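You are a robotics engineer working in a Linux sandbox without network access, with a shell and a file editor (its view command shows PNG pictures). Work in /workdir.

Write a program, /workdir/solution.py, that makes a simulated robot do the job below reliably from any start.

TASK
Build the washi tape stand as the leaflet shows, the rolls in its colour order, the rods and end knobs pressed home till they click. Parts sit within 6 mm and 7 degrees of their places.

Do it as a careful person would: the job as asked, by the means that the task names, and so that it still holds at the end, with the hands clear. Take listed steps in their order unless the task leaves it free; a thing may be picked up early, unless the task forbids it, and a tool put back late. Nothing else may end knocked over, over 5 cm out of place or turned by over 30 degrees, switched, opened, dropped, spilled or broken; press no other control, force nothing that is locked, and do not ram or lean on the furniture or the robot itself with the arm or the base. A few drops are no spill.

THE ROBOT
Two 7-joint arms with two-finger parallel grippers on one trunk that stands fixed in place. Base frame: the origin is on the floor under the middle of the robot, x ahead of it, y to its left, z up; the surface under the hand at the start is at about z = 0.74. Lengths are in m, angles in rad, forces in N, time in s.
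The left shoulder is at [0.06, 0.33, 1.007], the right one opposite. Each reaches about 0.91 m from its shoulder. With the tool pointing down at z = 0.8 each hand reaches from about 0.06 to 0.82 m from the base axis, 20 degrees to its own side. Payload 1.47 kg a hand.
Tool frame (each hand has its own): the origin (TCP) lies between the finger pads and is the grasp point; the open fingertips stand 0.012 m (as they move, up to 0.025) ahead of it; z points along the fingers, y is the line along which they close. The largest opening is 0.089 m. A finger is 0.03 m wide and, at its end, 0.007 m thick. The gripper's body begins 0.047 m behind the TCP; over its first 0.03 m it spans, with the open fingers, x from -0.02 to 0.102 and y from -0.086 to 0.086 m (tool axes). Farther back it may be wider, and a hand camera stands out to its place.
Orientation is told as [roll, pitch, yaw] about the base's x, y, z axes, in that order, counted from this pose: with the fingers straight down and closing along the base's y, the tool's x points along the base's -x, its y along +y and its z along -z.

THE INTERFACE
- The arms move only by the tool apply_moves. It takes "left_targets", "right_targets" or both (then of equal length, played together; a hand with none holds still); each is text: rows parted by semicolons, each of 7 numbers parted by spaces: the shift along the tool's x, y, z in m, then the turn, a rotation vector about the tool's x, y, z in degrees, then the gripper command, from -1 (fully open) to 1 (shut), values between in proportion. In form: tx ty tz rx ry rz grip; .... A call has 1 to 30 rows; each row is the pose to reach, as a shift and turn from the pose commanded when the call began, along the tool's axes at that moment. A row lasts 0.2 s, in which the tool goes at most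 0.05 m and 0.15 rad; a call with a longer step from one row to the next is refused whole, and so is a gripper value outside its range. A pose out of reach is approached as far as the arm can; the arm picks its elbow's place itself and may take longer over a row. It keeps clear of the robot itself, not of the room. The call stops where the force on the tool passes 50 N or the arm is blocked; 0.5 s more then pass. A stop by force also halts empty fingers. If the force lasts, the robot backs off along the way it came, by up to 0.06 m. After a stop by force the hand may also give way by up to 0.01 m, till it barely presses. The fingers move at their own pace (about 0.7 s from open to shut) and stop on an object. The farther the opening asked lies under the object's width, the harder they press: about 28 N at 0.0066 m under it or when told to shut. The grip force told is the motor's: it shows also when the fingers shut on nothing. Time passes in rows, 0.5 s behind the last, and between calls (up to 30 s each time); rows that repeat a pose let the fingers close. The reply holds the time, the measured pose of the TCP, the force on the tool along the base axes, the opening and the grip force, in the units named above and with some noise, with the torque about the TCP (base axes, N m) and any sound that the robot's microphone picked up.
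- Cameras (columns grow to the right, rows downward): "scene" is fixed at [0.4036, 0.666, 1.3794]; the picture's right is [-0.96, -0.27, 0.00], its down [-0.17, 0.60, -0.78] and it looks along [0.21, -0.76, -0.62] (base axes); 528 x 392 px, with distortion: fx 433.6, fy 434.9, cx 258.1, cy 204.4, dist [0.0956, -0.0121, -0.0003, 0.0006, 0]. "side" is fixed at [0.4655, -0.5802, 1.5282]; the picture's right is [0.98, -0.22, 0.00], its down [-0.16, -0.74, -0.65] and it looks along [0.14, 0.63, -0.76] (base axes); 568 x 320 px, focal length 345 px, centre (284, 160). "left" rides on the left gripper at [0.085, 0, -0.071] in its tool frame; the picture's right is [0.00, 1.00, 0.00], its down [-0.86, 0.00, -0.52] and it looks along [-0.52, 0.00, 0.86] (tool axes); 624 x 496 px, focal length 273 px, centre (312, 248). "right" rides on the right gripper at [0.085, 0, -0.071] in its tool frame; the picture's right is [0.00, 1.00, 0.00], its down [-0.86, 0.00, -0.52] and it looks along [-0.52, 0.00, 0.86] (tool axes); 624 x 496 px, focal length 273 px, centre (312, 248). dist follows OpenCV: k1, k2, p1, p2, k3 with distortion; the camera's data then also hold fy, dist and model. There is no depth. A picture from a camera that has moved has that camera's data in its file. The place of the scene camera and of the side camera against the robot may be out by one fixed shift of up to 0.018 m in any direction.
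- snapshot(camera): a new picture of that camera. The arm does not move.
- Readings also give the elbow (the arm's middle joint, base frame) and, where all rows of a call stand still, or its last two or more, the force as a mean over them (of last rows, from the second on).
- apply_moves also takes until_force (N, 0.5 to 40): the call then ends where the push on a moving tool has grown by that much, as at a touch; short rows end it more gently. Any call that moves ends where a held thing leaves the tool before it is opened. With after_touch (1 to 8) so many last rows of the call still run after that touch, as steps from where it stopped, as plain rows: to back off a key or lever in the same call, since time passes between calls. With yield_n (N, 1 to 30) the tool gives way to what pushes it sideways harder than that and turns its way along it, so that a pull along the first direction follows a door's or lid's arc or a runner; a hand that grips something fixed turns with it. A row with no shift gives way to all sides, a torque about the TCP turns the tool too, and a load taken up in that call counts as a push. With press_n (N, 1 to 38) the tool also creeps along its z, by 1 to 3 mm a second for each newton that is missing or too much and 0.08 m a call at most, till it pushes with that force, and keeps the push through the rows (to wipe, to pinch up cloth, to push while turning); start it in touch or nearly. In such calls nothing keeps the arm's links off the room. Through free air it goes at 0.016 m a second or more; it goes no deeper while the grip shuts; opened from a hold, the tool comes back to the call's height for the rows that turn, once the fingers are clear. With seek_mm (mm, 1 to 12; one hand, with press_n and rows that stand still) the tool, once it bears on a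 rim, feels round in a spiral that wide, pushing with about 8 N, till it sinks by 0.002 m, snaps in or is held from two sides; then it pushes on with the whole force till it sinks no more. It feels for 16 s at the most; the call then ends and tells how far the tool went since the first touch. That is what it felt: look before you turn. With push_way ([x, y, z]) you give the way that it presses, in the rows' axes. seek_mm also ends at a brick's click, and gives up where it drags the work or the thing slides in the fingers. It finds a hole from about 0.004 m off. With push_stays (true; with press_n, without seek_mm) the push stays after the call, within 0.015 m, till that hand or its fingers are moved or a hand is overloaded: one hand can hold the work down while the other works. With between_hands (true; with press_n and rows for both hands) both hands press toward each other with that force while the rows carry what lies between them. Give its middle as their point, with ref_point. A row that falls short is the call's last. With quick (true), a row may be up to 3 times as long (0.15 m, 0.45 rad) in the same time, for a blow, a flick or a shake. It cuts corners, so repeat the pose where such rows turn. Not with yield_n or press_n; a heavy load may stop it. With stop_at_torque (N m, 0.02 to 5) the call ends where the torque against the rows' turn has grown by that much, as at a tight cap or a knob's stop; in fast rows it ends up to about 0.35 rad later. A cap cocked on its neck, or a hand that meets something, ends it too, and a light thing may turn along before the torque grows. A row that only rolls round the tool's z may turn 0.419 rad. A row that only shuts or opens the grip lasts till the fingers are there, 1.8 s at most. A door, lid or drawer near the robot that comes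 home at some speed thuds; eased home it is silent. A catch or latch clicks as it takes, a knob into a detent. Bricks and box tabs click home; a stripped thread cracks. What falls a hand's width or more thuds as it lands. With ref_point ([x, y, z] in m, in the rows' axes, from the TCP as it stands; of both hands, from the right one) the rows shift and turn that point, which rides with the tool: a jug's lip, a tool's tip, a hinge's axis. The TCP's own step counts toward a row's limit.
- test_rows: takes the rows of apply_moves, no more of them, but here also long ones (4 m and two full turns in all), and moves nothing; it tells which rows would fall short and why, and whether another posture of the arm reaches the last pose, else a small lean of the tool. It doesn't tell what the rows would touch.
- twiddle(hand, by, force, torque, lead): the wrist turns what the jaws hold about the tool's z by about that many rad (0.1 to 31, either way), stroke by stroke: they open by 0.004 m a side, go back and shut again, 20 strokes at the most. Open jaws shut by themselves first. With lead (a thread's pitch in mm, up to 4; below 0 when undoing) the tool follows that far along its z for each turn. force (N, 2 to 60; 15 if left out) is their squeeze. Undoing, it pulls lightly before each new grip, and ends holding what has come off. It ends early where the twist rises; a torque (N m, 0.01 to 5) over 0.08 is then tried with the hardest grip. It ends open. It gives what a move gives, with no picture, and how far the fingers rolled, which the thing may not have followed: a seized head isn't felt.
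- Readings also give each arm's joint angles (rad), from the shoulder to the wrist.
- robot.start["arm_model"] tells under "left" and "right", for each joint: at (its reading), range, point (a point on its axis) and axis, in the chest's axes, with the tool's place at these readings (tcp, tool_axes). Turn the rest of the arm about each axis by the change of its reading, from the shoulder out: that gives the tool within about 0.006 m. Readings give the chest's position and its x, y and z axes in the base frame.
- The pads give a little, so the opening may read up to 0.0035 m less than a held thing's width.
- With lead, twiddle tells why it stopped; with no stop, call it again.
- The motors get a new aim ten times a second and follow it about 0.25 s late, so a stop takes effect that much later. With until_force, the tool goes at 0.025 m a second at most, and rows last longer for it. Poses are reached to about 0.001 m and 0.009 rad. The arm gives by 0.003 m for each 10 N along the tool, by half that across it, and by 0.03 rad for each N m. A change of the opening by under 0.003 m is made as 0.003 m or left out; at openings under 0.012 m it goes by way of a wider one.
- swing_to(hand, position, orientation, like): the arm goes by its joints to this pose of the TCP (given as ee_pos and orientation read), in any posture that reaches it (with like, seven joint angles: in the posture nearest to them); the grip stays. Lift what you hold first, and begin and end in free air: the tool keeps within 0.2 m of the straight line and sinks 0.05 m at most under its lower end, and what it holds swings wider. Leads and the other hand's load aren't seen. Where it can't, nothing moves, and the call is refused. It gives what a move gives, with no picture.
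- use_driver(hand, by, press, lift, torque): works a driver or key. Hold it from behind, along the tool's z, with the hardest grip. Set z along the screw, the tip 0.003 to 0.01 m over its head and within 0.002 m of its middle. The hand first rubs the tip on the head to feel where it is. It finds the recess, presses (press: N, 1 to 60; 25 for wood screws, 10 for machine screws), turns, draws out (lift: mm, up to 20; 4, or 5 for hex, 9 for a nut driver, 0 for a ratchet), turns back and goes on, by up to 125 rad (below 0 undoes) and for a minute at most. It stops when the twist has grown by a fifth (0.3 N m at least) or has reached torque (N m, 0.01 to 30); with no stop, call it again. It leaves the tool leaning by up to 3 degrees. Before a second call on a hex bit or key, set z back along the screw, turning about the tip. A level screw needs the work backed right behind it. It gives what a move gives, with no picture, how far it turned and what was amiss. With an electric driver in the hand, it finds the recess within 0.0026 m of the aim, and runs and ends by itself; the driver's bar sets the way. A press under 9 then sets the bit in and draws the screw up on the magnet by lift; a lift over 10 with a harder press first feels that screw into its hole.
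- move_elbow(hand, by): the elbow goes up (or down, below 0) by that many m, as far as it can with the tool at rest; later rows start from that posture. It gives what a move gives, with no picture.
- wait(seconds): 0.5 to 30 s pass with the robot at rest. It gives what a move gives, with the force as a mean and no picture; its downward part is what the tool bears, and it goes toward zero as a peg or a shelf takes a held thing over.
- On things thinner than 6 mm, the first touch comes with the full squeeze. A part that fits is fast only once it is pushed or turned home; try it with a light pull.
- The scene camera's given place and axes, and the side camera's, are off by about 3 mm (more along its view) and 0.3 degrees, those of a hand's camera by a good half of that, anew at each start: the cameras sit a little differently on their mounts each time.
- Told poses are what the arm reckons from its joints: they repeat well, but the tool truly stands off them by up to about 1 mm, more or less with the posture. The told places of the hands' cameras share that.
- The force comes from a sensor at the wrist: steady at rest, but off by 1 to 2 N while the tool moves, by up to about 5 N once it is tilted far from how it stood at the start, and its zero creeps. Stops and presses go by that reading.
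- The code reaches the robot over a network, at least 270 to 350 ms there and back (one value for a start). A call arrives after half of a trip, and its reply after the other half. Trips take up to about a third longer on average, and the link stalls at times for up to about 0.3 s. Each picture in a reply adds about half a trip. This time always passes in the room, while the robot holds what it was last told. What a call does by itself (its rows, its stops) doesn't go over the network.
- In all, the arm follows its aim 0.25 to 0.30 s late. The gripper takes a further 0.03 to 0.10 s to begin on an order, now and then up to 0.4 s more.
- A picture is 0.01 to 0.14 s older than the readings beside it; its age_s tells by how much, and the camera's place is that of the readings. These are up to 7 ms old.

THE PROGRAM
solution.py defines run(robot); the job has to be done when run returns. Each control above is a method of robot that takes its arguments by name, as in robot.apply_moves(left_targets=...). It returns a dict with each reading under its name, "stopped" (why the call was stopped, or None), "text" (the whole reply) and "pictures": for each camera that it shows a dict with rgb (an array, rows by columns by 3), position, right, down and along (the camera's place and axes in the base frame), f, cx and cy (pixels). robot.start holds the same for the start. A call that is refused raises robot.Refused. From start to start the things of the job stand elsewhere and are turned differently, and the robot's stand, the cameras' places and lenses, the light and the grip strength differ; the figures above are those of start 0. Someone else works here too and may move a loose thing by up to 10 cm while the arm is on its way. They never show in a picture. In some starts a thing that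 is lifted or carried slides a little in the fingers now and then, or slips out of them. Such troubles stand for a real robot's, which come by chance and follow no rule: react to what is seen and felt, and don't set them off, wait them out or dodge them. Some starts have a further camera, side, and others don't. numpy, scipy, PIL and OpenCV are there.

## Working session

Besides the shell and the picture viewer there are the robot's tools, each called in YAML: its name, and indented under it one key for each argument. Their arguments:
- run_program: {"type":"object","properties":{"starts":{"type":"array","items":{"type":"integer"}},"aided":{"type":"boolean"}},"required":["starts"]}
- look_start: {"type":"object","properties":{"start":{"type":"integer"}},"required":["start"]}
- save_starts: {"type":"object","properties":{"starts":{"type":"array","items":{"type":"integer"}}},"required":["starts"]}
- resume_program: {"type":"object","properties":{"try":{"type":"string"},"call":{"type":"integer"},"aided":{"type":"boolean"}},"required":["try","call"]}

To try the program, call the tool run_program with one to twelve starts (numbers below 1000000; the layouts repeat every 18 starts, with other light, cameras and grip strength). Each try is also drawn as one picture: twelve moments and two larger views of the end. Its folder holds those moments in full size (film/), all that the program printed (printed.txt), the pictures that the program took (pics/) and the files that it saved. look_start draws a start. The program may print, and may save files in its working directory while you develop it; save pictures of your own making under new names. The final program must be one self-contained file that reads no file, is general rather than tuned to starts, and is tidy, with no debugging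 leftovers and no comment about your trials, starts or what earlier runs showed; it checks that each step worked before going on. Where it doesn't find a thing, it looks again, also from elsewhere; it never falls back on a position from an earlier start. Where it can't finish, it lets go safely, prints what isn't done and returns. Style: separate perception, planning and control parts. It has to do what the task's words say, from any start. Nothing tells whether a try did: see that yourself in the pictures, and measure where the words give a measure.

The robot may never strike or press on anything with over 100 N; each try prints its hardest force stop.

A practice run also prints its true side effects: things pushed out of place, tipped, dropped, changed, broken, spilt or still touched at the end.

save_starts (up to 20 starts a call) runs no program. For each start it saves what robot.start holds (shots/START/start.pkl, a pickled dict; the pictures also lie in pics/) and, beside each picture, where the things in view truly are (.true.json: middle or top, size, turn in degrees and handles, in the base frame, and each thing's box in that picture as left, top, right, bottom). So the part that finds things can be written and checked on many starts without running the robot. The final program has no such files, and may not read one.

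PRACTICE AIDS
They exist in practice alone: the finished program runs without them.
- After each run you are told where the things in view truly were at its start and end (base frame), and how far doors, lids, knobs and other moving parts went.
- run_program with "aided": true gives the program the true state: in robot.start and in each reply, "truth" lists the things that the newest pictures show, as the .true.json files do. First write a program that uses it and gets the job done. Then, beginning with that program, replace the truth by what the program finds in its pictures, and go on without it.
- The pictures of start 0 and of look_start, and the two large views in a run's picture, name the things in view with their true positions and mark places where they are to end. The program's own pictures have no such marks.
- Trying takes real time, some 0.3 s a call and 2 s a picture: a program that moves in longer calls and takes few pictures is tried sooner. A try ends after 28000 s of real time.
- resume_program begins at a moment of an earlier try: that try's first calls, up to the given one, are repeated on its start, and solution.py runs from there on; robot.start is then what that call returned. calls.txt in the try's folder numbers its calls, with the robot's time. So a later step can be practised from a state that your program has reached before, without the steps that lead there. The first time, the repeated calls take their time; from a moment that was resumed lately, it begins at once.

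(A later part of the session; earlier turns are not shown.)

```bash
cd /workdir; ls; wc -l src/*.py; cat src/a_geom.py src/b_parts.py
```

```text
data
dev.py
dims.py
ex2.py
ex_head.py
exp.py
exp_rod.py
lib.py
mk_scenes.py
mont.py
pics
runs
shots
solution.py
src
start0
t1.py
t2.py
t3.py
t4.py
t5.py
t6.py
t7.py
t8.py
t9.py
t_kin.py
truthlib.py
v
  182 src/a_geom.py
   85 src/b_parts.py
   58 src/c_hand.py
   61 src/d_kin.py
  130 src/e_fit.py
  255 src/f_find.py
  123 src/g_scene.py
  409 src/h_plan.py
 1303 total
"""Builds the washi tape stand: the upright, two rods, nine rolls in colour order and two end knobs.

The file has four parts: models (geometry, the parts, the robot), perception, planning and control.
The job itself, which strings them together, comes last.
"""
import warnings
from dataclasses import dataclass, replace
from functools import lru_cache
from itertools import product

import cv2
import numpy as np
from scipy.sparse.csgraph import dijkstra
from scipy.spatial import ConvexHull
from scipy.spatial.transform import Rotation

# ======================================================================================
# Models: geometry
# ======================================================================================

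MM = 0.001
DEG = np.pi / 180
EX, EY, EZ = np.eye(3)
TOOL_DOWN = np.diag([-1.0, 1.0, -1.0])
HANDS = ("left", "right")


def other(hand):
    return HANDS[1 - HANDS.index(hand)]


def norm(v):
    return np.linalg.norm(v, axis=-1)


def unit(v):
    v = np.asarray(v, float)
    return v / np.maximum(norm(v), 1e-12)[..., None]


def rot(vector):
    return Rotation.from_rotvec(vector).as_matrix()


def rotvec(matrix):
    return Rotation.from_matrix(matrix).as_rotvec()


def pose(position=(0, 0, 0), axes=np.eye(3)):
    T = np.eye(4)
    T[:3, :3], T[:3, 3] = axes, position
    return T


def inverse(T):
    return pose(-T[:3, :3].T @ T[:3, 3], T[:3, :3].T)


def apply(T, points):
    return np.asarray(points, float) @ T[:3, :3].T + T[:3, 3]


def shifted(T, shift):
    return pose(T[:3, 3] + shift, T[:3, :3])


def spin(angle):
    """The pose that is only a turn about z."""
    return pose(axes=rot(angle * EZ))


def axes_from(z, x):
    """Right-handed axes with the given z and an x as near as possible to the given one."""
    z = unit(z)
    x = unit(np.asarray(x, float) - z * (z @ x))
    return np.column_stack([x, np.cross(z, x), z])


def heading(angle):
    return np.array([np.cos(angle), np.sin(angle), 0.0])


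def angle_between(a, b):
    return np.arctan2(norm(np.cross(a, b)), np.dot(a, b))


def turn_between(a, b):
    """The smallest rotation that takes direction a to direction b."""
    return rot(unit(np.cross(a, b)) * angle_between(a, b))


def blend(A, B, share):
    return pose(A[:3, 3] + share * (B[:3, 3] - A[:3, 3]),
                A[:3, :3] @ rot(share * rotvec(A[:3, :3].T @ B[:3, :3])))


def gap(A, B):
    """Distance and angle between two poses."""
    return norm(A[:3, 3] - B[:3, 3]), norm(rotvec(A[:3, :3].T @ B[:3, :3]))


def circle(radius, z=0.0, count=40):
    angles = np.arange(count) * 2 * np.pi / count
    return np.column_stack([radius * np.cos(angles), radius * np.sin(angles), np.full(count, z)])


def grid(xs, ys, zs):
    return np.stack(np.meshgrid(xs, ys, zs, indexing="ij"), -1).reshape(-1, 3).astype(float)


def rectangle(xs, ys, z):
    return grid(xs, ys, [z])[[0, 1, 3, 2]]


def loop(points):
    """The segments (n x 2 x 3) of a closed line."""
    return np.stack([points, np.roll(points, -1, 0)], 1)


def struts(lower, upper):
    return np.stack([lower, upper], 1)


class Solid:
    """A convex body. A smooth one shows its outline wherever the line of sight grazes it."""

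    def __init__(self, corners, smooth=False):
        hull = ConvexHull(corners)
        self.corners, self.smooth = hull.points[hull.vertices], smooth
        planes = np.unique(hull.equations.round(7), axis=0)
        self.normals, self.offsets = planes[:, :3], planes[:, 3]
        self.centre = (self.corners.max(0) + self.corners.min(0)) / 2
        self.radius = norm(self.corners - self.centre).max()

    def distance(self, points):
        """How far the points lie outside; a little too small off corners, negative inside."""
        return (points @ self.normals.T + self.offsets).max(-1)

    def hides(self, eye, points, grow):
        slope = (points - eye) @ self.normals.T
        crossing = (grow - self.normals @ eye - self.offsets) / np.where(slope == 0, 1e-12, slope)
        return np.where(slope < 0, crossing, 0).max(1) < np.where(slope >= 0, crossing, 1).min(1)


def block(xs, ys, zs):
    return Solid(grid(xs, ys, zs) * MM)


def turned(*profile, count=40):
    """A body of revolution about z from (radius, z) pairs in mm."""
    return Solid(np.vstack([circle(r, z, count) for r, z in profile]) * MM, smooth=True)


class Shape:
    """Solids, the creases and colour borders on them (mm), and points that show their colour (mm)."""

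    def __init__(self, solids, lines=(), skin=(), margin=0.0):
        self.solids, self.skin, self.margin = solids, np.reshape(skin, (-1, 3)) * MM, margin * MM
        pieces = [np.zeros((0, 2, 3))]
        for a, b in (segment for line in lines for segment in line):
            stops = np.linspace(a, b, int(norm(b - a) / 20) + 2) * MM
            pieces.append(struts(stops[:-1], stops[1:]))
        self.lines = np.vstack(pieces)
        self.corners = np.vstack([solid.corners for solid in solids])
        self.centre = (self.corners.max(0) + self.corners.min(0)) / 2
        self.radius = norm(self.corners - self.centre).max()


@dataclass(eq=False)
class Thing:
    name: str
    shape: Shape
    pose: np.ndarray

    @property
    def centre(self):
        return apply(self.pose, self.shape.centre)

    def at(self, T):
        return Thing(self.name, self.shape, T)


# ======================================================================================
# Models: the kit (sizes in mm)
# ======================================================================================

TABLE_Z = 0.74
BOARD_Z = TABLE_Z + 9 * MM
BOARD_HALF = np.array([0.15, 0.33])
LONG_ORDER = ("red", "orange", "yellow", "green", "blue", "purple")
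SHORT_ORDER = ("pink", "teal", "black")
ROD_LENGTH = {"long rod": 92.5, "short rod": 47.5}
HOLE_HEIGHT = {"long rod": 58.0, "short rod": 123.0}
TENON, PIN, ROLL_WIDTH = 12.0, 8.0, 15.0
SLOT_PLACE, SLOT_DEPTH, BASE_HEIGHT = 48.0, 22.0, 31.0
HOLDER_HEIGHT, POCKETS = 15.5, (-30.0, 30.0)
KNOBS = ("first knob", "second knob")


def box_lines(xs, ys, zs):
    lower, upper = rectangle(xs, ys, zs[0]), rectangle(xs, ys, zs[1])
    return [loop(lower), loop(upper), struts(lower, upper)]


def roll_shape(outer=22.0, core=14.4, bore=12.6):
    """Origin in the middle, z along the axis."""
    faces = (-ROLL_WIDTH / 2, ROLL_WIDTH / 2)
    return Shape([turned(*[(outer, z) for z in faces])],
                 [loop(circle(r, z)) for r in (outer, core, bore) for z in faces],
                 [circle(18, z, 24) for z in faces])


def rod_shape(length, radius=12.0, tenon=6.8, pin=4.9, chamfer=2.5):
    """Origin at the shoulder, z from the tenon to the brass pin."""
    end = length + PIN
    solids = [turned((radius, 0), (radius, length - chamfer), (radius - chamfer, length)),
              turned((tenon - 1, -TENON), (tenon, 1 - TENON), (tenon, 2)),
              turned((pin, length - 2), (pin, end - 1), (pin - 1, end))]
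    lines = [circle(radius, 0), circle(radius, length - chamfer), circle(pin, length)]
    return Shape(solids, map(loop, lines), [circle(radius, z, 10) for z in np.linspace(5, length - 7, 6)])


def knob_shape(radius=16.8, height=16.0, rim=13.5, top=11.0):
    """Origin in the middle of the face with the hole, z toward the dome."""
    profile = [(radius - 1, 0), (radius, 1), (radius, rim), ((radius + top) / 2 + 1, (rim + height) / 2 + 1), (top, height)]
    return Shape([turned(*profile)], skin=[circle(r, z, 12) for r, z in ((4, height), (top, height), (radius, 6))])


def upright_shape(half=25.0, thick=8.0, height=153.0, corner=12.0, hole=7.1, ring=9.2, holes=None):
    """Origin in the middle of the foot, z up its length; the holes open toward -y."""
    arc = np.linspace(0, np.pi / 2, 7)
    side = np.vstack([[half, 0], np.column_stack([half - corner + corner * np.cos(arc),
                                                        height - corner + corner * np.sin(arc)])])
    x, z = np.vstack([side, side[::-1] * (-1, 1)]).T
    faces = [np.column_stack([x, np.full(len(x), y), z]) for y in (-thick, thick)]
    rings = [circle(r)[:, [0, 2, 1]] + (0, -thick, level) for r in (hole, ring) for level in holes or HOLE_HEIGHT.values()]
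    return Shape([Solid(np.vstack(faces) * MM, smooth=True)], map(loop, faces + rings),
                 grid((-17, 17), (-thick, thick), np.linspace(12, 138, 10)))


def base_shape(slot_x=25.3, slot_y=8.25, slot_at=48.0, hx=50.0, hy=80.0, height=31.0):
    """Origin in the middle of the underside; the slot lies toward +y."""
    sizes = (-hx, hx), (-hy, hy), (0, height)
    slot = rectangle((-slot_x, slot_x), (slot_at - slot_y, slot_at + slot_y), height)
    return Shape([block(*sizes)], box_lines(*sizes) + [loop(slot)],
                 grid(np.linspace(-40, 40, 5), (-70, -45, -20, 5, 28, 69), [height]))


def holder_shape():
    """The block on the board in which a rod may stand."""
    sizes = (-20, 20), (-55, 55), (0, HOLDER_HEIGHT)
    return Shape([block(*sizes)], box_lines(*sizes), grid((-14, 14), np.linspace(-45, 45, 7), [HOLDER_HEIGHT]))


def leaflet_shape():
    """The leaning sheet and its prop; origin under the middle of its lower edge."""
    sheet = np.array([(0, -210, 1), (0, 210, 1), (138, 210, 264), (138, -210, 264)], float)
    return Shape([Solid(np.vstack([sheet, grid((2, 193), (-210, 210), [0])]) * MM)], [loop(sheet)], margin=5)


ROLL, KNOB, UPRIGHT, BASE = roll_shape(), knob_shape(), upright_shape(), base_shape()
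RODS = {name: rod_shape(length) for name, length in ROD_LENGTH.items()}
BOARD = Shape([block((-150, 150), (-330, 330), (-9, 0))], [loop(rectangle((-150, 150), (-330, 330), 0))])
TABLE = Shape([block((-600, 1500), (-1200, 1200), (-50, 0))])
CLUTTER = Shape([block((-250, 600), (side * 465, side * 1000), (-9, 110)) for side in (-1, 1)])
```

```bash
cd /workdir; cat src/c_hand.py src/d_kin.py src/e_fit.py
```

```text
# ======================================================================================
# Models: the robot (sizes in mm)
# ======================================================================================

WIDEST = 0.0888


def fingertip_z(opening):
    """How far ahead of the TCP the fingers end: they swing forward as they close."""
    return (np.sqrt(55 ** 2 - (opening / MM / 2 - 8.94) ** 2) - 30.04) * MM


def finger_outline():
    """The straight edges of the open fingers that stand free against the room in the hand's own camera."""
    inner, lines = WIDEST / MM / 2, []
    for s in (-1, 1):
        lines += [[(-14.4, s * inner, -20), (-14.4, s * inner, 6)],
                  [(-9, s * inner, 10.95), (10, s * inner, 10.95)],
                  [(15, s * (inner + 2.8), 10.75), (15, s * (inner + 6.2), 10.75)],
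                  [(15, s * (inner + 7.5), 9), (15, s * (inner + 7.5), -3)],
                  [(15, s * (inner + 8.4), -9), (15, s * (inner + 8.4), -25)]]
    return Shape([block((-20, 26), (-52, 52), (-100, -60))], [np.array(lines)])


def slab(xs, *outline):
    """The convex body with the given (y, z) outline, between two values of x."""
    return Solid(np.array([(x, y, z) for x in xs for y, z in outline], float) * MM)


def palm_solids():
    camera = [(x, y, z) for x, z in ((72, -74), (99, -59), (113, -81), (86, -96)) for y in (-14, 14)]
    stalk = [(x, y, z) for x, z in ((30, -112), (74, -78), (86, -94), (36, -128)) for y in (-12, 12)]
    body = np.vstack([grid((-20, 26), (-52, 52), [-47]), grid((-37, 37), (-52, 52), (-110, -150))])
    return [Solid(body * MM), block((-57, -30), (-18, 18), (-114, -78)), Solid(np.array(stalk) * MM),
            Solid(np.array(camera) * MM), turned((50, -150), (55, -160), (45, -185), (42, -292), count=10)]


PALM = palm_solids()


def hand_shape(opening, whole=True):
    """The gripper in the tool frame; without `whole`, only what its own camera can see of it."""
    return hand_at(int(round(max(opening, 0) / MM)), whole)


@lru_cache(maxsize=None)
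def hand_at(opening, whole):
    inner, tip, solids = opening / 2, fingertip_z(opening * MM) / MM, []
    for s in (-1, 1):
        pad = [(0, 0), (7.5, 0), (9, -20), (10, -38), (0, -38)]
        shank = [(2, -36), (18, -34), (34, -56), (30, -68), (8, -52)]
        knuckle = [(20, -56), (47, -66), (44, -86)]
        for xs, outline in (((-15, 15), pad), ((-15, 15), shank), ((-8, 8), knuckle)):
            corners = [(s * (inner + y), tip + z) for y, z in outline]
            solids.append(slab(xs, *corners, *[(s * 40, -110), (s * 56, -110)] * (outline is knuckle)))
    return Shape(solids + (PALM if whole else PALM[:1]))



class Arm:
    """Forward and inverse kinematics of one arm, for many postures at once."""

    def __init__(self, start, hand):
        model = start["arm_model"][hand]
        chest = pose(start["chest position"], np.array(start["chest axes"]).T)
        self.rest = np.array(model["at"])
        self.low, self.high = np.array(model["range"]).T
        self.points = apply(chest, model["point"])
        self.axes = unit(np.array(model["axis"]) @ chest[:3, :3].T)
        axes = np.array(model["tool_axes"])
        self.tool = chest @ pose(model["tcp"], axes_from(axes[2], axes[0]))
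        self.cross = np.array([np.cross(np.eye(3), a) for a in self.axes])

    def forward(self, q):
        """Tool poses, joint points and joint axes for the postures q (n x 7)."""
        q = np.atleast_2d(q)
        R, t = np.tile(np.eye(3), (len(q), 1, 1)), np.zeros((len(q), 3))
        points, axes = np.empty((2, len(q), 7, 3))
        for j, K in enumerate(self.cross):
            points[:, j], axes[:, j] = R @ self.points[j] + t, R @ self.axes[j]
            angle = (q[:, j] - self.rest[j])[:, None, None]
            R = R @ (np.eye(3) + np.sin(angle) * K + (1 - np.cos(angle)) * (K @ K))
            t = points[:, j] - R @ self.points[j]
        T = np.tile(np.eye(4), (len(q), 1, 1))
        T[:, :3, :3], T[:, :3, 3] = R @ self.tool[:3, :3], R @ self.tool[:3, 3] + t
        return T, points, axes

    @staticmethod
    def jacobian(T, points, axes):
        linear = np.cross(axes, T[:, None, :3, 3] - points)
        return np.concatenate([linear, 0.25 * axes], 2).transpose(0, 2, 1)

    def solve(self, targets, seeds, rounds=40, margin=0.08):
        """Postures near the seeds that reach the targets, and which of them do."""
        q = np.array(np.atleast_2d(seeds), float)
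        targets = np.broadcast_to(targets, (len(q), 4, 4))
        for step in range(rounds + 1):
            T, points, axes = self.forward(q)
            turn = Rotation.from_matrix(targets[:, :3, :3] @ T[:, :3, :3].transpose(0, 2, 1)).as_rotvec()
            error = np.concatenate([targets[:, :3, 3] - T[:, :3, 3], 0.25 * turn], 1)
            size = np.linalg.norm(error, axis=1)
            if step == rounds or size.max() < 2e-5:
                return q, size < 3e-4
            J = self.jacobian(T, points, axes)
            damping = (1e-5 + 0.03 * size ** 2)[:, None, None] * np.eye(6)
            dq = (J.transpose(0, 2, 1) @ np.linalg.solve(J @ J.transpose(0, 2, 1) + damping, error[..., None]))[..., 0]
            q += dq / np.maximum(1, np.abs(dq).max(1, keepdims=True) / 0.5)
            spin = [0, 2, 4, 6]
            q[:, spin] = (q[:, spin] + np.pi) % (2 * np.pi) - np.pi
            q = np.clip(q, self.low + margin, self.high - margin)

    def agility(self, q):
        """The smallest singular value of the Jacobian: near zero, the arm cannot move freely."""
        return np.linalg.svd(self.jacobian(*self.forward(q)), compute_uv=False)[:, -1]

    def room(self, q):
        """How far the tightest joint is from its end."""
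        return np.minimum(q - self.low, self.high - q).min(-1)

# ======================================================================================
# Perception: fitting shapes to the edges in pictures
# ======================================================================================

class View:
    """One picture of a hand camera, with the camera's pose and the things that may block its sight."""

    def __init__(self, picture, T, screens=()):
        self.rgb = cv2.GaussianBlur(np.asarray(picture["rgb"], np.float32), (0, 0), 0.6)
        self.f, self.middle = picture["f"], np.array([picture["cx"], picture["cy"]])
        self.size = np.array(self.rgb.shape[1::-1])
        self.pose, self.screens = T, list(screens)

    def project(self, points):
        """Pixel places and depths of points in the base frame."""
        local = (points - self.pose[:3, 3]) @ self.pose[:3, :3]
        return self.middle + self.f * local[..., :2] / np.maximum(local[..., 2:], 5 * MM), local[..., 2]

    def sample(self, pixels, image=None):
        flat = (pixels.reshape(-1, pixels.shape[-2], 2) - 0.5).astype(np.float32)
        values = cv2.remap(self.rgb if image is None else image, flat, None, cv2.INTER_LINEAR,
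                           borderMode=cv2.BORDER_REPLICATE)
        return values.reshape(pixels.shape[:-1] + values.shape[2:])

    def sees(self, points, own=None, others=()):
        """Which points are in the picture and hidden neither by their own thing nor by others."""
        pixels, depth = self.project(points)
        seen = (depth > 15 * MM) & (pixels > 4).all(-1) & (pixels < self.size - 4).all(-1)
        eye = self.pose[:3, 3]
        blockers = [(thing, 1.0 * MM) for thing in [*self.screens, *others]] + [(own, -0.15 * MM)] * (own is not None)
        for thing, grow in blockers:
            back = inverse(thing.pose)
            local_eye, local = apply(back, eye), apply(back, points)
            rays = unit(local - local_eye)
            for solid in thing.shape.solids:
                near = seen & (norm(np.cross(rays, solid.centre - local_eye)) < solid.radius + 2 * MM)
                if near.any():
                    seen[near] = ~solid.hides(local_eye, local[near], grow)
        return seen

    def outline(self, thing, others=(), spacing=2.5):
        """Evenly spread points (in the thing's frame) on its visible edges, with the edges' normals in the picture."""
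        segments = [thing.shape.lines]
        for solid in thing.shape.solids:
            pixels, depth = self.project(apply(thing.pose, solid.corners))
            if solid.smooth and depth.min() > 10 * MM:
                segments.append(loop(solid.corners[cv2.convexHull(pixels.astype(np.float32), returnPoints=False)[:, 0]]))
        segments = np.vstack(segments)
        pixels, depth = self.project(apply(thing.pose, segments))
        keep = (depth.min(1) > 10 * MM) & (pixels.max(1) > 0).all(1) & (pixels.min(1) < self.size).all(1)
        segments, runs = segments[keep], pixels[keep, 1] - pixels[keep, 0]
        if not keep.any():
            return np.zeros((0, 3)), np.zeros((0, 2))
        lengths = norm(runs)
        ends = np.cumsum(lengths)
        stops = np.arange(spacing / 2, ends[-1], max(spacing, ends[-1] / 900))
        index = np.searchsorted(ends, stops)
        share = ((ends[index] - stops) / lengths[index])[:, None]
        points = share * segments[index, 0] + (1 - share) * segments[index, 1]
        seen = self.sees(apply(thing.pose, points), thing, others)
        return points[seen], unit(runs[index][seen])[:, ::-1] * (1, -1)

    def edges_near(self, pixels, normals, reach):
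        """For each pixel, the offset along its normal to the likeliest edge, and that edge's contrast (0 to 1)."""
        offsets = np.arange(-np.ceil(1.5 * reach) - 1.5, np.ceil(1.5 * reach) + 1.6, 0.5)
        lines = pixels[:, None] + offsets[:, None] * normals[:, None]
        along = (normals[:, ::-1] * (1, -1))[:, None]
        colours = sum(self.sample(lines + step * along) for step in (-1, 0, 1)) / 3
        change = norm(colours[:, 3:] - colours[:, :-3])
        before, here, after = change[:, :-2], change[:, 1:-1], change[:, 2:]
        places = offsets[1:-4] + 0.75 + 0.25 * (after - before) / np.maximum(2 * here - before - after, 1e-6)
        share = here / (colours[:, 4:-1].mean(2) + colours[:, 1:-4].mean(2) + 60)
        contrast = np.where((here >= before) & (here > after), np.clip((share - 0.012) / (share + 0.05), 0, 1), 0)
        best = (contrast * np.exp(-0.5 * np.minimum((places / reach) ** 2, 50))).argmax(1)
        rows = np.arange(len(pixels))
        return np.where(contrast[rows, best] > 0, places[rows, best], 0), contrast[rows, best]


@dataclass
class Fit:
    pose: np.ndarray
    support: float
    count: int


def looseness(shift, turn):
    """How far a pose may be off: shifts in mm and turns in degrees, along and about three axes."""
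    return np.concatenate([np.broadcast_to(shift, 3) * MM, np.broadcast_to(turn, 3) * DEG])


def fit_pose(thing, views, slack, axes=np.eye(3), others=(), reaches=(6, 4, 2.5, 1.5, 1, 1), pivot=None):
    """Moves the thing, within the slack (told in the given axes), till its edges lie on those in the views.

    The support is the share of the visible edge points that end on an edge in a picture.
    """
    pivot = thing.centre if pivot is None else pivot
    state, support, count = np.zeros(6), 0.0, 0

    def moved():
        turn = rot(axes @ state[3:])
        return pose(pivot + axes @ state[:3] - turn @ pivot, turn) @ thing.pose

    for reach in reaches:
        T, rows, misses, weights = moved(), [], [], []
        for view in views:
            points, normals = view.outline(thing.at(T), others)
            if len(points) == 0:
                continue
            points = apply(T, points)
            pixels, depth = view.project(points)
            offset, contrast = view.edges_near(pixels, normals, reach)
            inward = -(normals * (pixels - view.middle)).sum(1) / view.f
            pull = (np.column_stack([normals, inward]) * (view.f / depth)[:, None]) @ view.pose[:3, :3].T
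            lever = points - pivot - axes @ state[:3]
            rows.append(np.hstack([pull @ axes, np.cross(lever, pull) @ axes]) * slack)
            misses.append(offset)
            weights.append(contrast)
        if not rows:
            return Fit(thing.pose, 0.0, 0)
        J, miss, contrast = np.vstack(rows), np.concatenate(misses), np.concatenate(weights)
        step = np.zeros(6)
        for width in (1.0, 0.7, 0.5, 0.4):
            weight = 0.5 * contrast / (1 + ((miss - J @ step) / (width * reach)) ** 2) ** 2 / max(reach / 2, 1) ** 2
            step = np.linalg.solve(J.T @ (weight[:, None] * J) + np.eye(6), J.T @ (weight * miss) - state / slack)
        state = state + step * slack
        support = np.mean(np.minimum(contrast / 0.3, 1) * np.exp(-0.5 * ((miss - J @ step) / 0.7) ** 2))
        count = len(miss)
    return Fit(moved(), support, count)
```

```bash
cd /workdir; cat src/f_find.py src/g_scene.py
```

```text
# ======================================================================================
# Perception: finding the parts
# ======================================================================================

# Colours as (red, green, blue) over the board's grey, with their spread in tint and in log brightness.
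PALETTE = {
    "red": ((1.78, 0.75, 0.74), 0.045, 0.5), "orange": ((1.92, 1.12, 0.59), 0.035, 0.5),
    "yellow": ((2.06, 1.81, 0.76), 0.04, 0.5), "green": ((0.87, 1.39, 0.82), 0.05, 0.5),
    "teal": ((0.56, 1.41, 1.40), 0.05, 0.5), "blue": ((0.70, 0.98, 1.56), 0.05, 0.5),
    "purple": ((1.05, 0.74, 1.34), 0.05, 0.5), "pink": ((2.01, 1.43, 1.65), 0.03, 0.4),
    "black": ((0.58, 0.56, 0.56), 0.03, 0.22), "grey": ((0.97, 0.97, 0.97), 0.02, 0.2),
    "white": ((1.90, 1.85, 1.78), 0.02, 0.22), "wood": ((1.42, 1.08, 0.75), 0.025, 0.4),
    "table": ((1.55, 1.31, 1.00), 0.015, 0.25),
}


def tint(rgb):
    """Red against green, green against blue, and log brightness."""
    rgb = np.asarray(rgb, np.float32)
    total = rgb.sum(-1) + 0.03
    return (rgb[..., 0] - rgb[..., 1]) / total, (rgb[..., 1] - rgb[..., 2]) / total, np.log(total)


def cover(view, things, grow=0.0):
    """The pixels that the things take up."""
    mask = np.zeros(view.rgb.shape[:2], np.uint8)
    for thing in things:
        for solid in thing.shape.solids:
            points = solid.corners + grow * unit(solid.corners - solid.centre)
            if not solid.smooth:
                points = np.linspace(points[:, None], points[None], 12).reshape(-1, 3)
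            pixels, depth = view.project(apply(thing.pose, points))
            if (depth > 10 * MM).sum() > 2:
                cv2.fillConvexPoly(mask, cv2.convexHull(pixels[depth > 10 * MM].astype(np.int32)), 1)
    return mask > 0


def colours_at(view, points):
    points = points[view.sees(points)]
    return view.sample(view.project(points)[0][None])[0] if len(points) else np.zeros((0, 3))


def board_spots(board, xs=np.linspace(-0.14, 0.14, 29), ys=np.linspace(-0.32, 0.32, 65), z=0.0):
    return apply(board.pose, grid(xs, ys, [z]))


def colour_cast(views, board):
    """The tint that one camera gives to the grey board."""
    grey = np.median(np.vstack([colours_at(view, board_spots(board)) for view in views]), 0)
    return grey / grey.mean()


def classify(view, board, cast):
    """Gives the view, for each colour of the palette, a picture of how likely each pixel has it."""
    bare = colours_at(view, board_spots(board)) / cast
    red, blue, _ = tint(bare)
    bare = bare[np.hypot(red, blue) < 0.025]
    level = np.percentile(bare, 45) if len(bare) > 12 else 0.75 * np.median(view.rgb)
    rgb = view.rgb / np.float32(cast * level)
    palette = dict(PALETTE)
    rim = np.vstack([colours_at(view, board_spots(board, xs=(-0.17, 0.16), z=-9 * MM)),
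                     colours_at(view, board_spots(board, ys=(-0.38, -0.35, 0.35, 0.38), z=-9 * MM))]) / (cast * level)
    rim = rim[tint(rim)[1] > 0.04]
    if len(rim) > 20:
        palette["table"] = (np.median(rim, 0), *palette["table"][1:])
    features, odds = tint(rgb), {}
    for name, (colour, spread, range_) in palette.items():
        red, blue, light = (a - b for a, b in zip(features, tint(colour)))
        odds[name] = (1 + ((red ** 2 + blue ** 2) / spread ** 2 + (light / range_) ** 2) / 8) ** -5.5 / (spread * range_)
    on_board = cover(view, [board])
    odds["wood"] = odds["wood"] + odds["table"] * on_board
    odds["table"] = odds["table"] * ~on_board
    total = sum(odds.values()) + 1e-4
    view.likely = {name: (value / total).astype(np.float32) for name, value in odds.items()}


@dataclass
class Stance:
    """One way in which a part rests: its pose over a spot, the height of its telling section, and its turns."""
    rest: np.ndarray
    level: float
    turns: np.ndarray
    flips: tuple = (0.0,)


@dataclass
class Kind:
    shape: Shape
    colour: str
    stances: list
    cell: float = 2 * MM
    bore: float = 0.0


def half_turn(step):
    return np.arange(0, 180, step) * DEG


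def rod_kind(name):
    length = ROD_LENGTH[name] * MM
    lying = Stance(pose((-length / 2, 0, 12 * MM), axes_from(EX, EZ)), 12 * MM, half_turn(12), (0, np.pi))
    return Kind(RODS[name], "wood", [lying])


KINDS = {colour: Kind(ROLL, colour, [Stance(pose((0, 0, 7.5 * MM)), 14 * MM, [0])], bore=12.6 * MM)
         for colour in LONG_ORDER + SHORT_ORDER}
KINDS.update({
    "board": Kind(BOARD, "grey", [Stance(pose(), -1 * MM, np.arange(-24, 25, 3) * DEG)], 5 * MM),
    "leaflet": Kind(leaflet_shape(), "white", [Stance(pose(), 3 * MM, np.arange(-24, 25, 3) * DEG)], 5 * MM),
    "base": Kind(BASE, "wood", [Stance(pose(), 30 * MM, half_turn(6), (0, np.pi))]),
    "holder": Kind(holder_shape(), "wood", [Stance(pose(), 14 * MM, half_turn(6))]),
    "upright": Kind(UPRIGHT, "white", [Stance(pose((-76 * MM, 0, 8 * MM), axes_from(EX, -EY)), 15 * MM,
                                              half_turn(5), (0, np.pi))]),
    "long rod": rod_kind("long rod"), "short rod": rod_kind("short rod"),
    "first knob": Kind(KNOB, "wood", [Stance(pose(), 12 * MM, [0])]),
})
KINDS["second knob"] = KINDS["first knob"]


def evidence(views, colour, cells, known):
    """For each cell, from -1 to 1, whether the views show the colour there; 0 where none sees it."""
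    total, weight = np.zeros((2, *cells.shape[:2]))
    for view in views:
        pixels, depth = view.project(cells)
        free = np.float32(~cover(view, [*view.screens, *known], 2 * MM))
        free[[0, -1]], free[:, [0, -1]] = 0, 0
        eye = view.pose[:3, 3] - cells
        share = view.sample(pixels, free) * (depth > 0.02) * np.maximum(eye[..., 2], 0) / norm(eye) ** 3
        total += share * (2 * view.sample(pixels, view.likely[colour]) - 1)
        weight += share
    return np.float32(total / (weight + 0.05))


def stencil(kind, stance, turn):
    """Weights that add up the part's section and take off a band around it."""
    cell = kind.cell
    reach = np.ceil(norm(apply(stance.rest, kind.shape.corners)[:, :2]).max() / cell) + 6
    steps = np.arange(-reach, reach + 1) * cell
    points = apply(inverse(spin(turn) @ stance.rest), grid(steps, steps, [stance.level]))
    outside = np.min([solid.distance(points) for solid in kind.shape.solids], 0)
    outside = np.maximum(outside, kind.bore - norm(points[:, :2])) if kind.bore else outside
    inside, band = outside < -0.5 * MM, (outside > 1.5 * cell) & (outside < 5 * cell)
    return np.float32(inside / inside.sum() - band / band.sum()).reshape(len(steps), -1)


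def candidates(kind, views, area, known, board=None, count=3):
    """The best places of a kind within the area (two corners), as (stance, pose of the spot), by colour alone."""
    xs, ys = (np.arange(low, high, kind.cell) for low, high in zip(*area))
    found = []
    for stance in kind.stances:
        cells = grid(xs, ys, [BOARD_Z + stance.level]).reshape(len(xs), len(ys), 3)
        if board is not None:
            outside = (np.abs(apply(inverse(board.pose), cells)[..., :2]) - BOARD_HALF).max(-1)
            cells[..., 2] -= (BOARD_Z - TABLE_Z) * np.clip(outside / 0.02, 0, 1)
        shown = evidence(views, kind.colour, cells, known)
        scores = np.array([cv2.filter2D(shown, -1, stencil(kind, stance, turn), borderType=cv2.BORDER_CONSTANT)
                           for turn in stance.turns])
        best = scores.max(0)
        for _ in range(count):
            i, j = np.unravel_index(best.argmax(), best.shape)
            if best[i, j] < 0.55:
                break
            spot = pose((xs[i], ys[j], BOARD_Z)) @ spin(stance.turns[scores[:, i, j].argmax()])
            found.append((best[i, j], stance, spot))
            best[norm(cells[..., :2] - (xs[i], ys[j])) < 14 * MM] = 0
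    top = max([score for score, _, _ in found], default=0)
    return [(stance, spot) for score, stance, spot in found if score > 0.55 * top]


def beyond_edge(board, point):
    """How far a point lies outside the board (negative: on it), and the way out."""
    local = apply(inverse(board.pose), point)[:2]
    excess = np.abs(local) - BOARD_HALF
    axis = excess.argmax()
    return excess[axis], board.pose[:3, axis] * np.sign(local[axis])


FLAT, LEANING = looseness((8, 8, 1), (1.5, 1.5, 10)), looseness((8, 8, 3), 10)


def resting(thing, board):
    """The poses, each with its slack, that a thing seen over a spot may have: on the board, the table or both."""
    outside, out = beyond_edge(board, thing.centre)
    reach = ((apply(thing.pose, thing.shape.solids[0].corners) - thing.centre) @ out).max()
    ways = [(thing.pose, FLAT)] if outside < 8 * MM else []
    lowered = shifted(thing.pose, (TABLE_Z - BOARD_Z) * EZ)
    if outside > reach - 8 * MM:
        ways.append((lowered, FLAT))
    if -8 * MM < outside < reach + 5 * MM:
        lean = rot(np.cross(EZ, out) * np.arctan2(BOARD_Z - TABLE_Z, reach + np.clip(outside, 0, reach)))
        heel = np.append((thing.centre + reach * out)[:2], TABLE_Z)
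        ways.append((pose(heel - lean @ heel, lean) @ lowered, LEANING))
    return ways


def colour_share(thing, colour, views, known):
    """How much of the thing's visible surface has the colour, and how much of its surface was seen."""
    points, shares = apply(thing.pose, thing.shape.skin), [np.zeros(0)]
    for view in views:
        seen = points[view.sees(points, thing, known)]
        if len(seen):
            shares.append(view.sample(view.project(seen)[0][None], view.likely[colour])[0])
    shares = np.concatenate(shares)
    return (shares.mean() if len(shares) else 0.0), len(shares) / max(len(points), 1)


def sharpest(views, point, count=4):
    """The views that show a point best."""
    def rank(view):
        pixel, depth = view.project(point)
        inside = depth > 0.02 and (pixel > 10).all() and (pixel < view.size - 10).all()
        return norm(view.pose[:3, 3] - point) + 0.5 * (not view.sees(point[None])[0]) + 5 * (not inside)
    return [view for view in sorted(views, key=rank)[:count] if rank(view) < 5]


def appraise(thing, slack, views, known, reaches=(6, 4, 2.5, 1.5, 1)):
    """Fits a guess to the pictures; gives the fitted thing and how well edges and colour agree with it."""
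    views = sharpest(views, thing.centre)
    fit = fit_pose(thing, views, slack, others=known, reaches=reaches)
    thing = thing.at(fit.pose)
    if len(thing.shape.skin) == 0:
        return thing, fit.support
    share, seen = colour_share(thing, KINDS[thing.name].colour, views, known)
    return thing, fit.support * min(share / 0.7, 1) * min(seen / 0.2, 1)


def locate(name, views, area, known, board):
    """The likeliest pose of a part in the area and its merit, or (None, 0)."""
    kind, guesses = KINDS[name], []
    for stance, spot in candidates(kind, views, area, known, board):
        for flip in stance.flips:
            guesses += resting(Thing(name, kind.shape, spot @ spin(flip) @ stance.rest), board)
    if name in RODS:
        guesses += [(holder.pose @ pose((0, pocket * MM, (HOLDER_HEIGHT + 0.5) * MM)), looseness(1.5, 2))
                    for holder in known if holder.name == "holder" for pocket in POCKETS]
    if name == "leaflet":
        guesses = [(T @ pose((0, side, 0)), slack) for T, slack in guesses[:1] for side in np.arange(-5, 6) * 0.02]
    reaches = np.array([6, 4, 2.5, 1.5, 1]) if kind.cell < 3 * MM else np.array([14, 10, 6, 4, 2, 1.5])
    results = [appraise(Thing(name, kind.shape, T), slack, views, known, reaches) for T, slack in guesses]
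    return max(results, key=lambda result: result[1], default=(None, 0.0))


def find_board(views):
    """The grey board on the wooden table, and how well its edges agree with the views."""
    for view in views:
        red, blue, light = tint(view.rgb / np.median(view.rgb))
        view.likely = {"grey": np.float32((red + blue < 0.05) & (light < np.log(3.0)))}
    guesses = candidates(KINDS["board"], views, ((0.0, -0.8), (1.1, 0.8)), [], count=1)
    if not guesses:
        return None, 0.0
    board = Thing("board", BOARD, guesses[0][1])
    fit = fit_pose(board, views, looseness((10, 10, 0.2), (0.02, 0.02, 3)), reaches=(12, 8, 5, 3, 2, 1.5))
    return board.at(fit.pose), fit.support


# ======================================================================================
# Perception: the cameras and what is known of the scene
# ======================================================================================

TRUSTED = 0.42
LOOSE_PARTS = ("upright", *LONG_ORDER, *SHORT_ORDER, *RODS, *KNOBS)


def straightened(picture):
    """The picture without lens distortion."""
    if picture.get("dist") is None:
        return picture
    f, cx, cy = picture["f"], picture["cx"] - 0.5, picture["cy"] - 0.5
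    lens, ideal = (np.array([[f, 0, cx], [0, fy, cy], [0, 0, 1.0]]) for fy in (picture.get("fy", f), f))
    return {**picture, "rgb": cv2.undistort(np.asarray(picture["rgb"]), lens, np.array(picture["dist"]), None, ideal)}


@dataclass
class Shot:
    """A picture with the state of the hands when it was taken."""
    hand: str
    picture: dict
    tool: np.ndarray
    screens: list


class Camera:
    """How a camera sits on its hand, and how it tints colours."""

    def __init__(self, picture, tool):
        told = pose(picture["position"], axes_from(np.array(picture["along"]), picture["right"]))
        self.mount, self.cast = inverse(tool) @ told, None

    def calibrate(self, shots):
        """Finds the true mount from where the wide open fingers show."""
        views = [View(straightened(shot.picture), self.mount) for shot in shots]
        fit = fit_pose(Thing("fingers", finger_outline(), pose()), views, looseness(2.5, 0.2),
                       reaches=(14, 10, 7, 4, 2.5, 1.5, 1, 1), pivot=self.mount[:3, 3])
        if fit.support > 0.6:
            self.mount = inverse(fit.pose) @ self.mount


class Scene:
    """Where everything is: fixtures, loose parts, and the parts that are already on the stand."""

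    def __init__(self, cameras):
        self.cameras, self.things, self.mounted = cameras, {}, ["base"]

    def __getitem__(self, name):
        return self.things[name]

    def put(self, thing):
        self.things[thing.name] = thing

    def apart_from(self, *names):
        return [thing for name, thing in self.things.items() if name not in (*names, "board")]

    def view(self, shot):
        camera = self.cameras[shot.hand]
        view = View(straightened(shot.picture), shot.tool @ camera.mount, shot.screens)
        if camera.cast is not None:
            classify(view, self["board"], camera.cast)
        return view

    def take_in_fixtures(self, shots):
        """Finds the board, the leaflet, the base and the holder; tells whether all were found."""
        views = [self.view(shot) for shot in shots]
        board, support = find_board(views)
        if support < 0.3:
            return False
        self.put(board)
        for hand, camera in self.cameras.items():
            camera.cast = colour_cast([view for view, shot in zip(views, shots) if shot.hand == hand], board)
        views, middle = [self.view(shot) for shot in shots], board.centre[:2]
        for name, low, high in (("leaflet", (0.1, -0.45), (0.45, 0.45)), ("base", -BOARD_HALF, BOARD_HALF),
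                                ("holder", -BOARD_HALF, BOARD_HALF)):
            thing, merit = locate(name, views, (middle + low, middle + high), self.apart_from(name), board)
            if merit < 0.3:
                return False
            self.put(thing)
        return True

    def work_area(self):
        middle = self["board"].centre[:2]
        return middle - BOARD_HALF - (0.1, 0.16), middle + BOARD_HALF + (0.1, 0.16)

    def in_sight(self, thing, views):
        skin = apply(thing.pose, thing.shape.skin)
        others = self.apart_from(thing.name)
        return max(view.sees(skin, thing, others).mean() for view in views) > 0.22

    def confirm(self, thing, views):
        """The thing fitted to the views near where it was, and the merit of that."""
        others, board = self.apart_from(thing.name), self["board"]
        on_edge = abs(beyond_edge(board, thing.centre)[0] - 10 * MM) < 18 * MM
        return appraise(thing, looseness((3, 3, 1.5), 5) if on_edge else looseness((3, 3, 0.8), (1, 1, 4)), views, others)

    def update(self, views, names, near=None):
        """Checks the named loose parts against the views, and looks in them for those that are not in their place."""
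        names = [name for name in names if name not in self.mounted]
        if near is not None:
            names = [name for name in names if name not in self.things or norm(self[name].centre - near) < 0.25]
        missing, unseen = [], []
        for name in names:
            if name not in self.things:
                missing.append(name)
            elif not self.in_sight(self[name], views):
                unseen.append(name)
            else:
                thing, merit = self.confirm(self.things.pop(name), views)
                self.put(thing) if merit > TRUSTED + 0.1 else missing.append(name)
        for name in missing + unseen:
            area = self.work_area() if name in missing else (self[name].centre[:2] - 0.16, self[name].centre[:2] + 0.16)
            thing, merit = locate(name, views, area, self.apart_from(name), self["board"])
            if merit > TRUSTED + 0.15 * (name in unseen):
                self.put(thing)

    def move_stand(self, change):
        """Takes over a newly seen pose of the stand."""
        for name in self.mounted:
            self.put(self[name].at(change @ self[name].pose))
```

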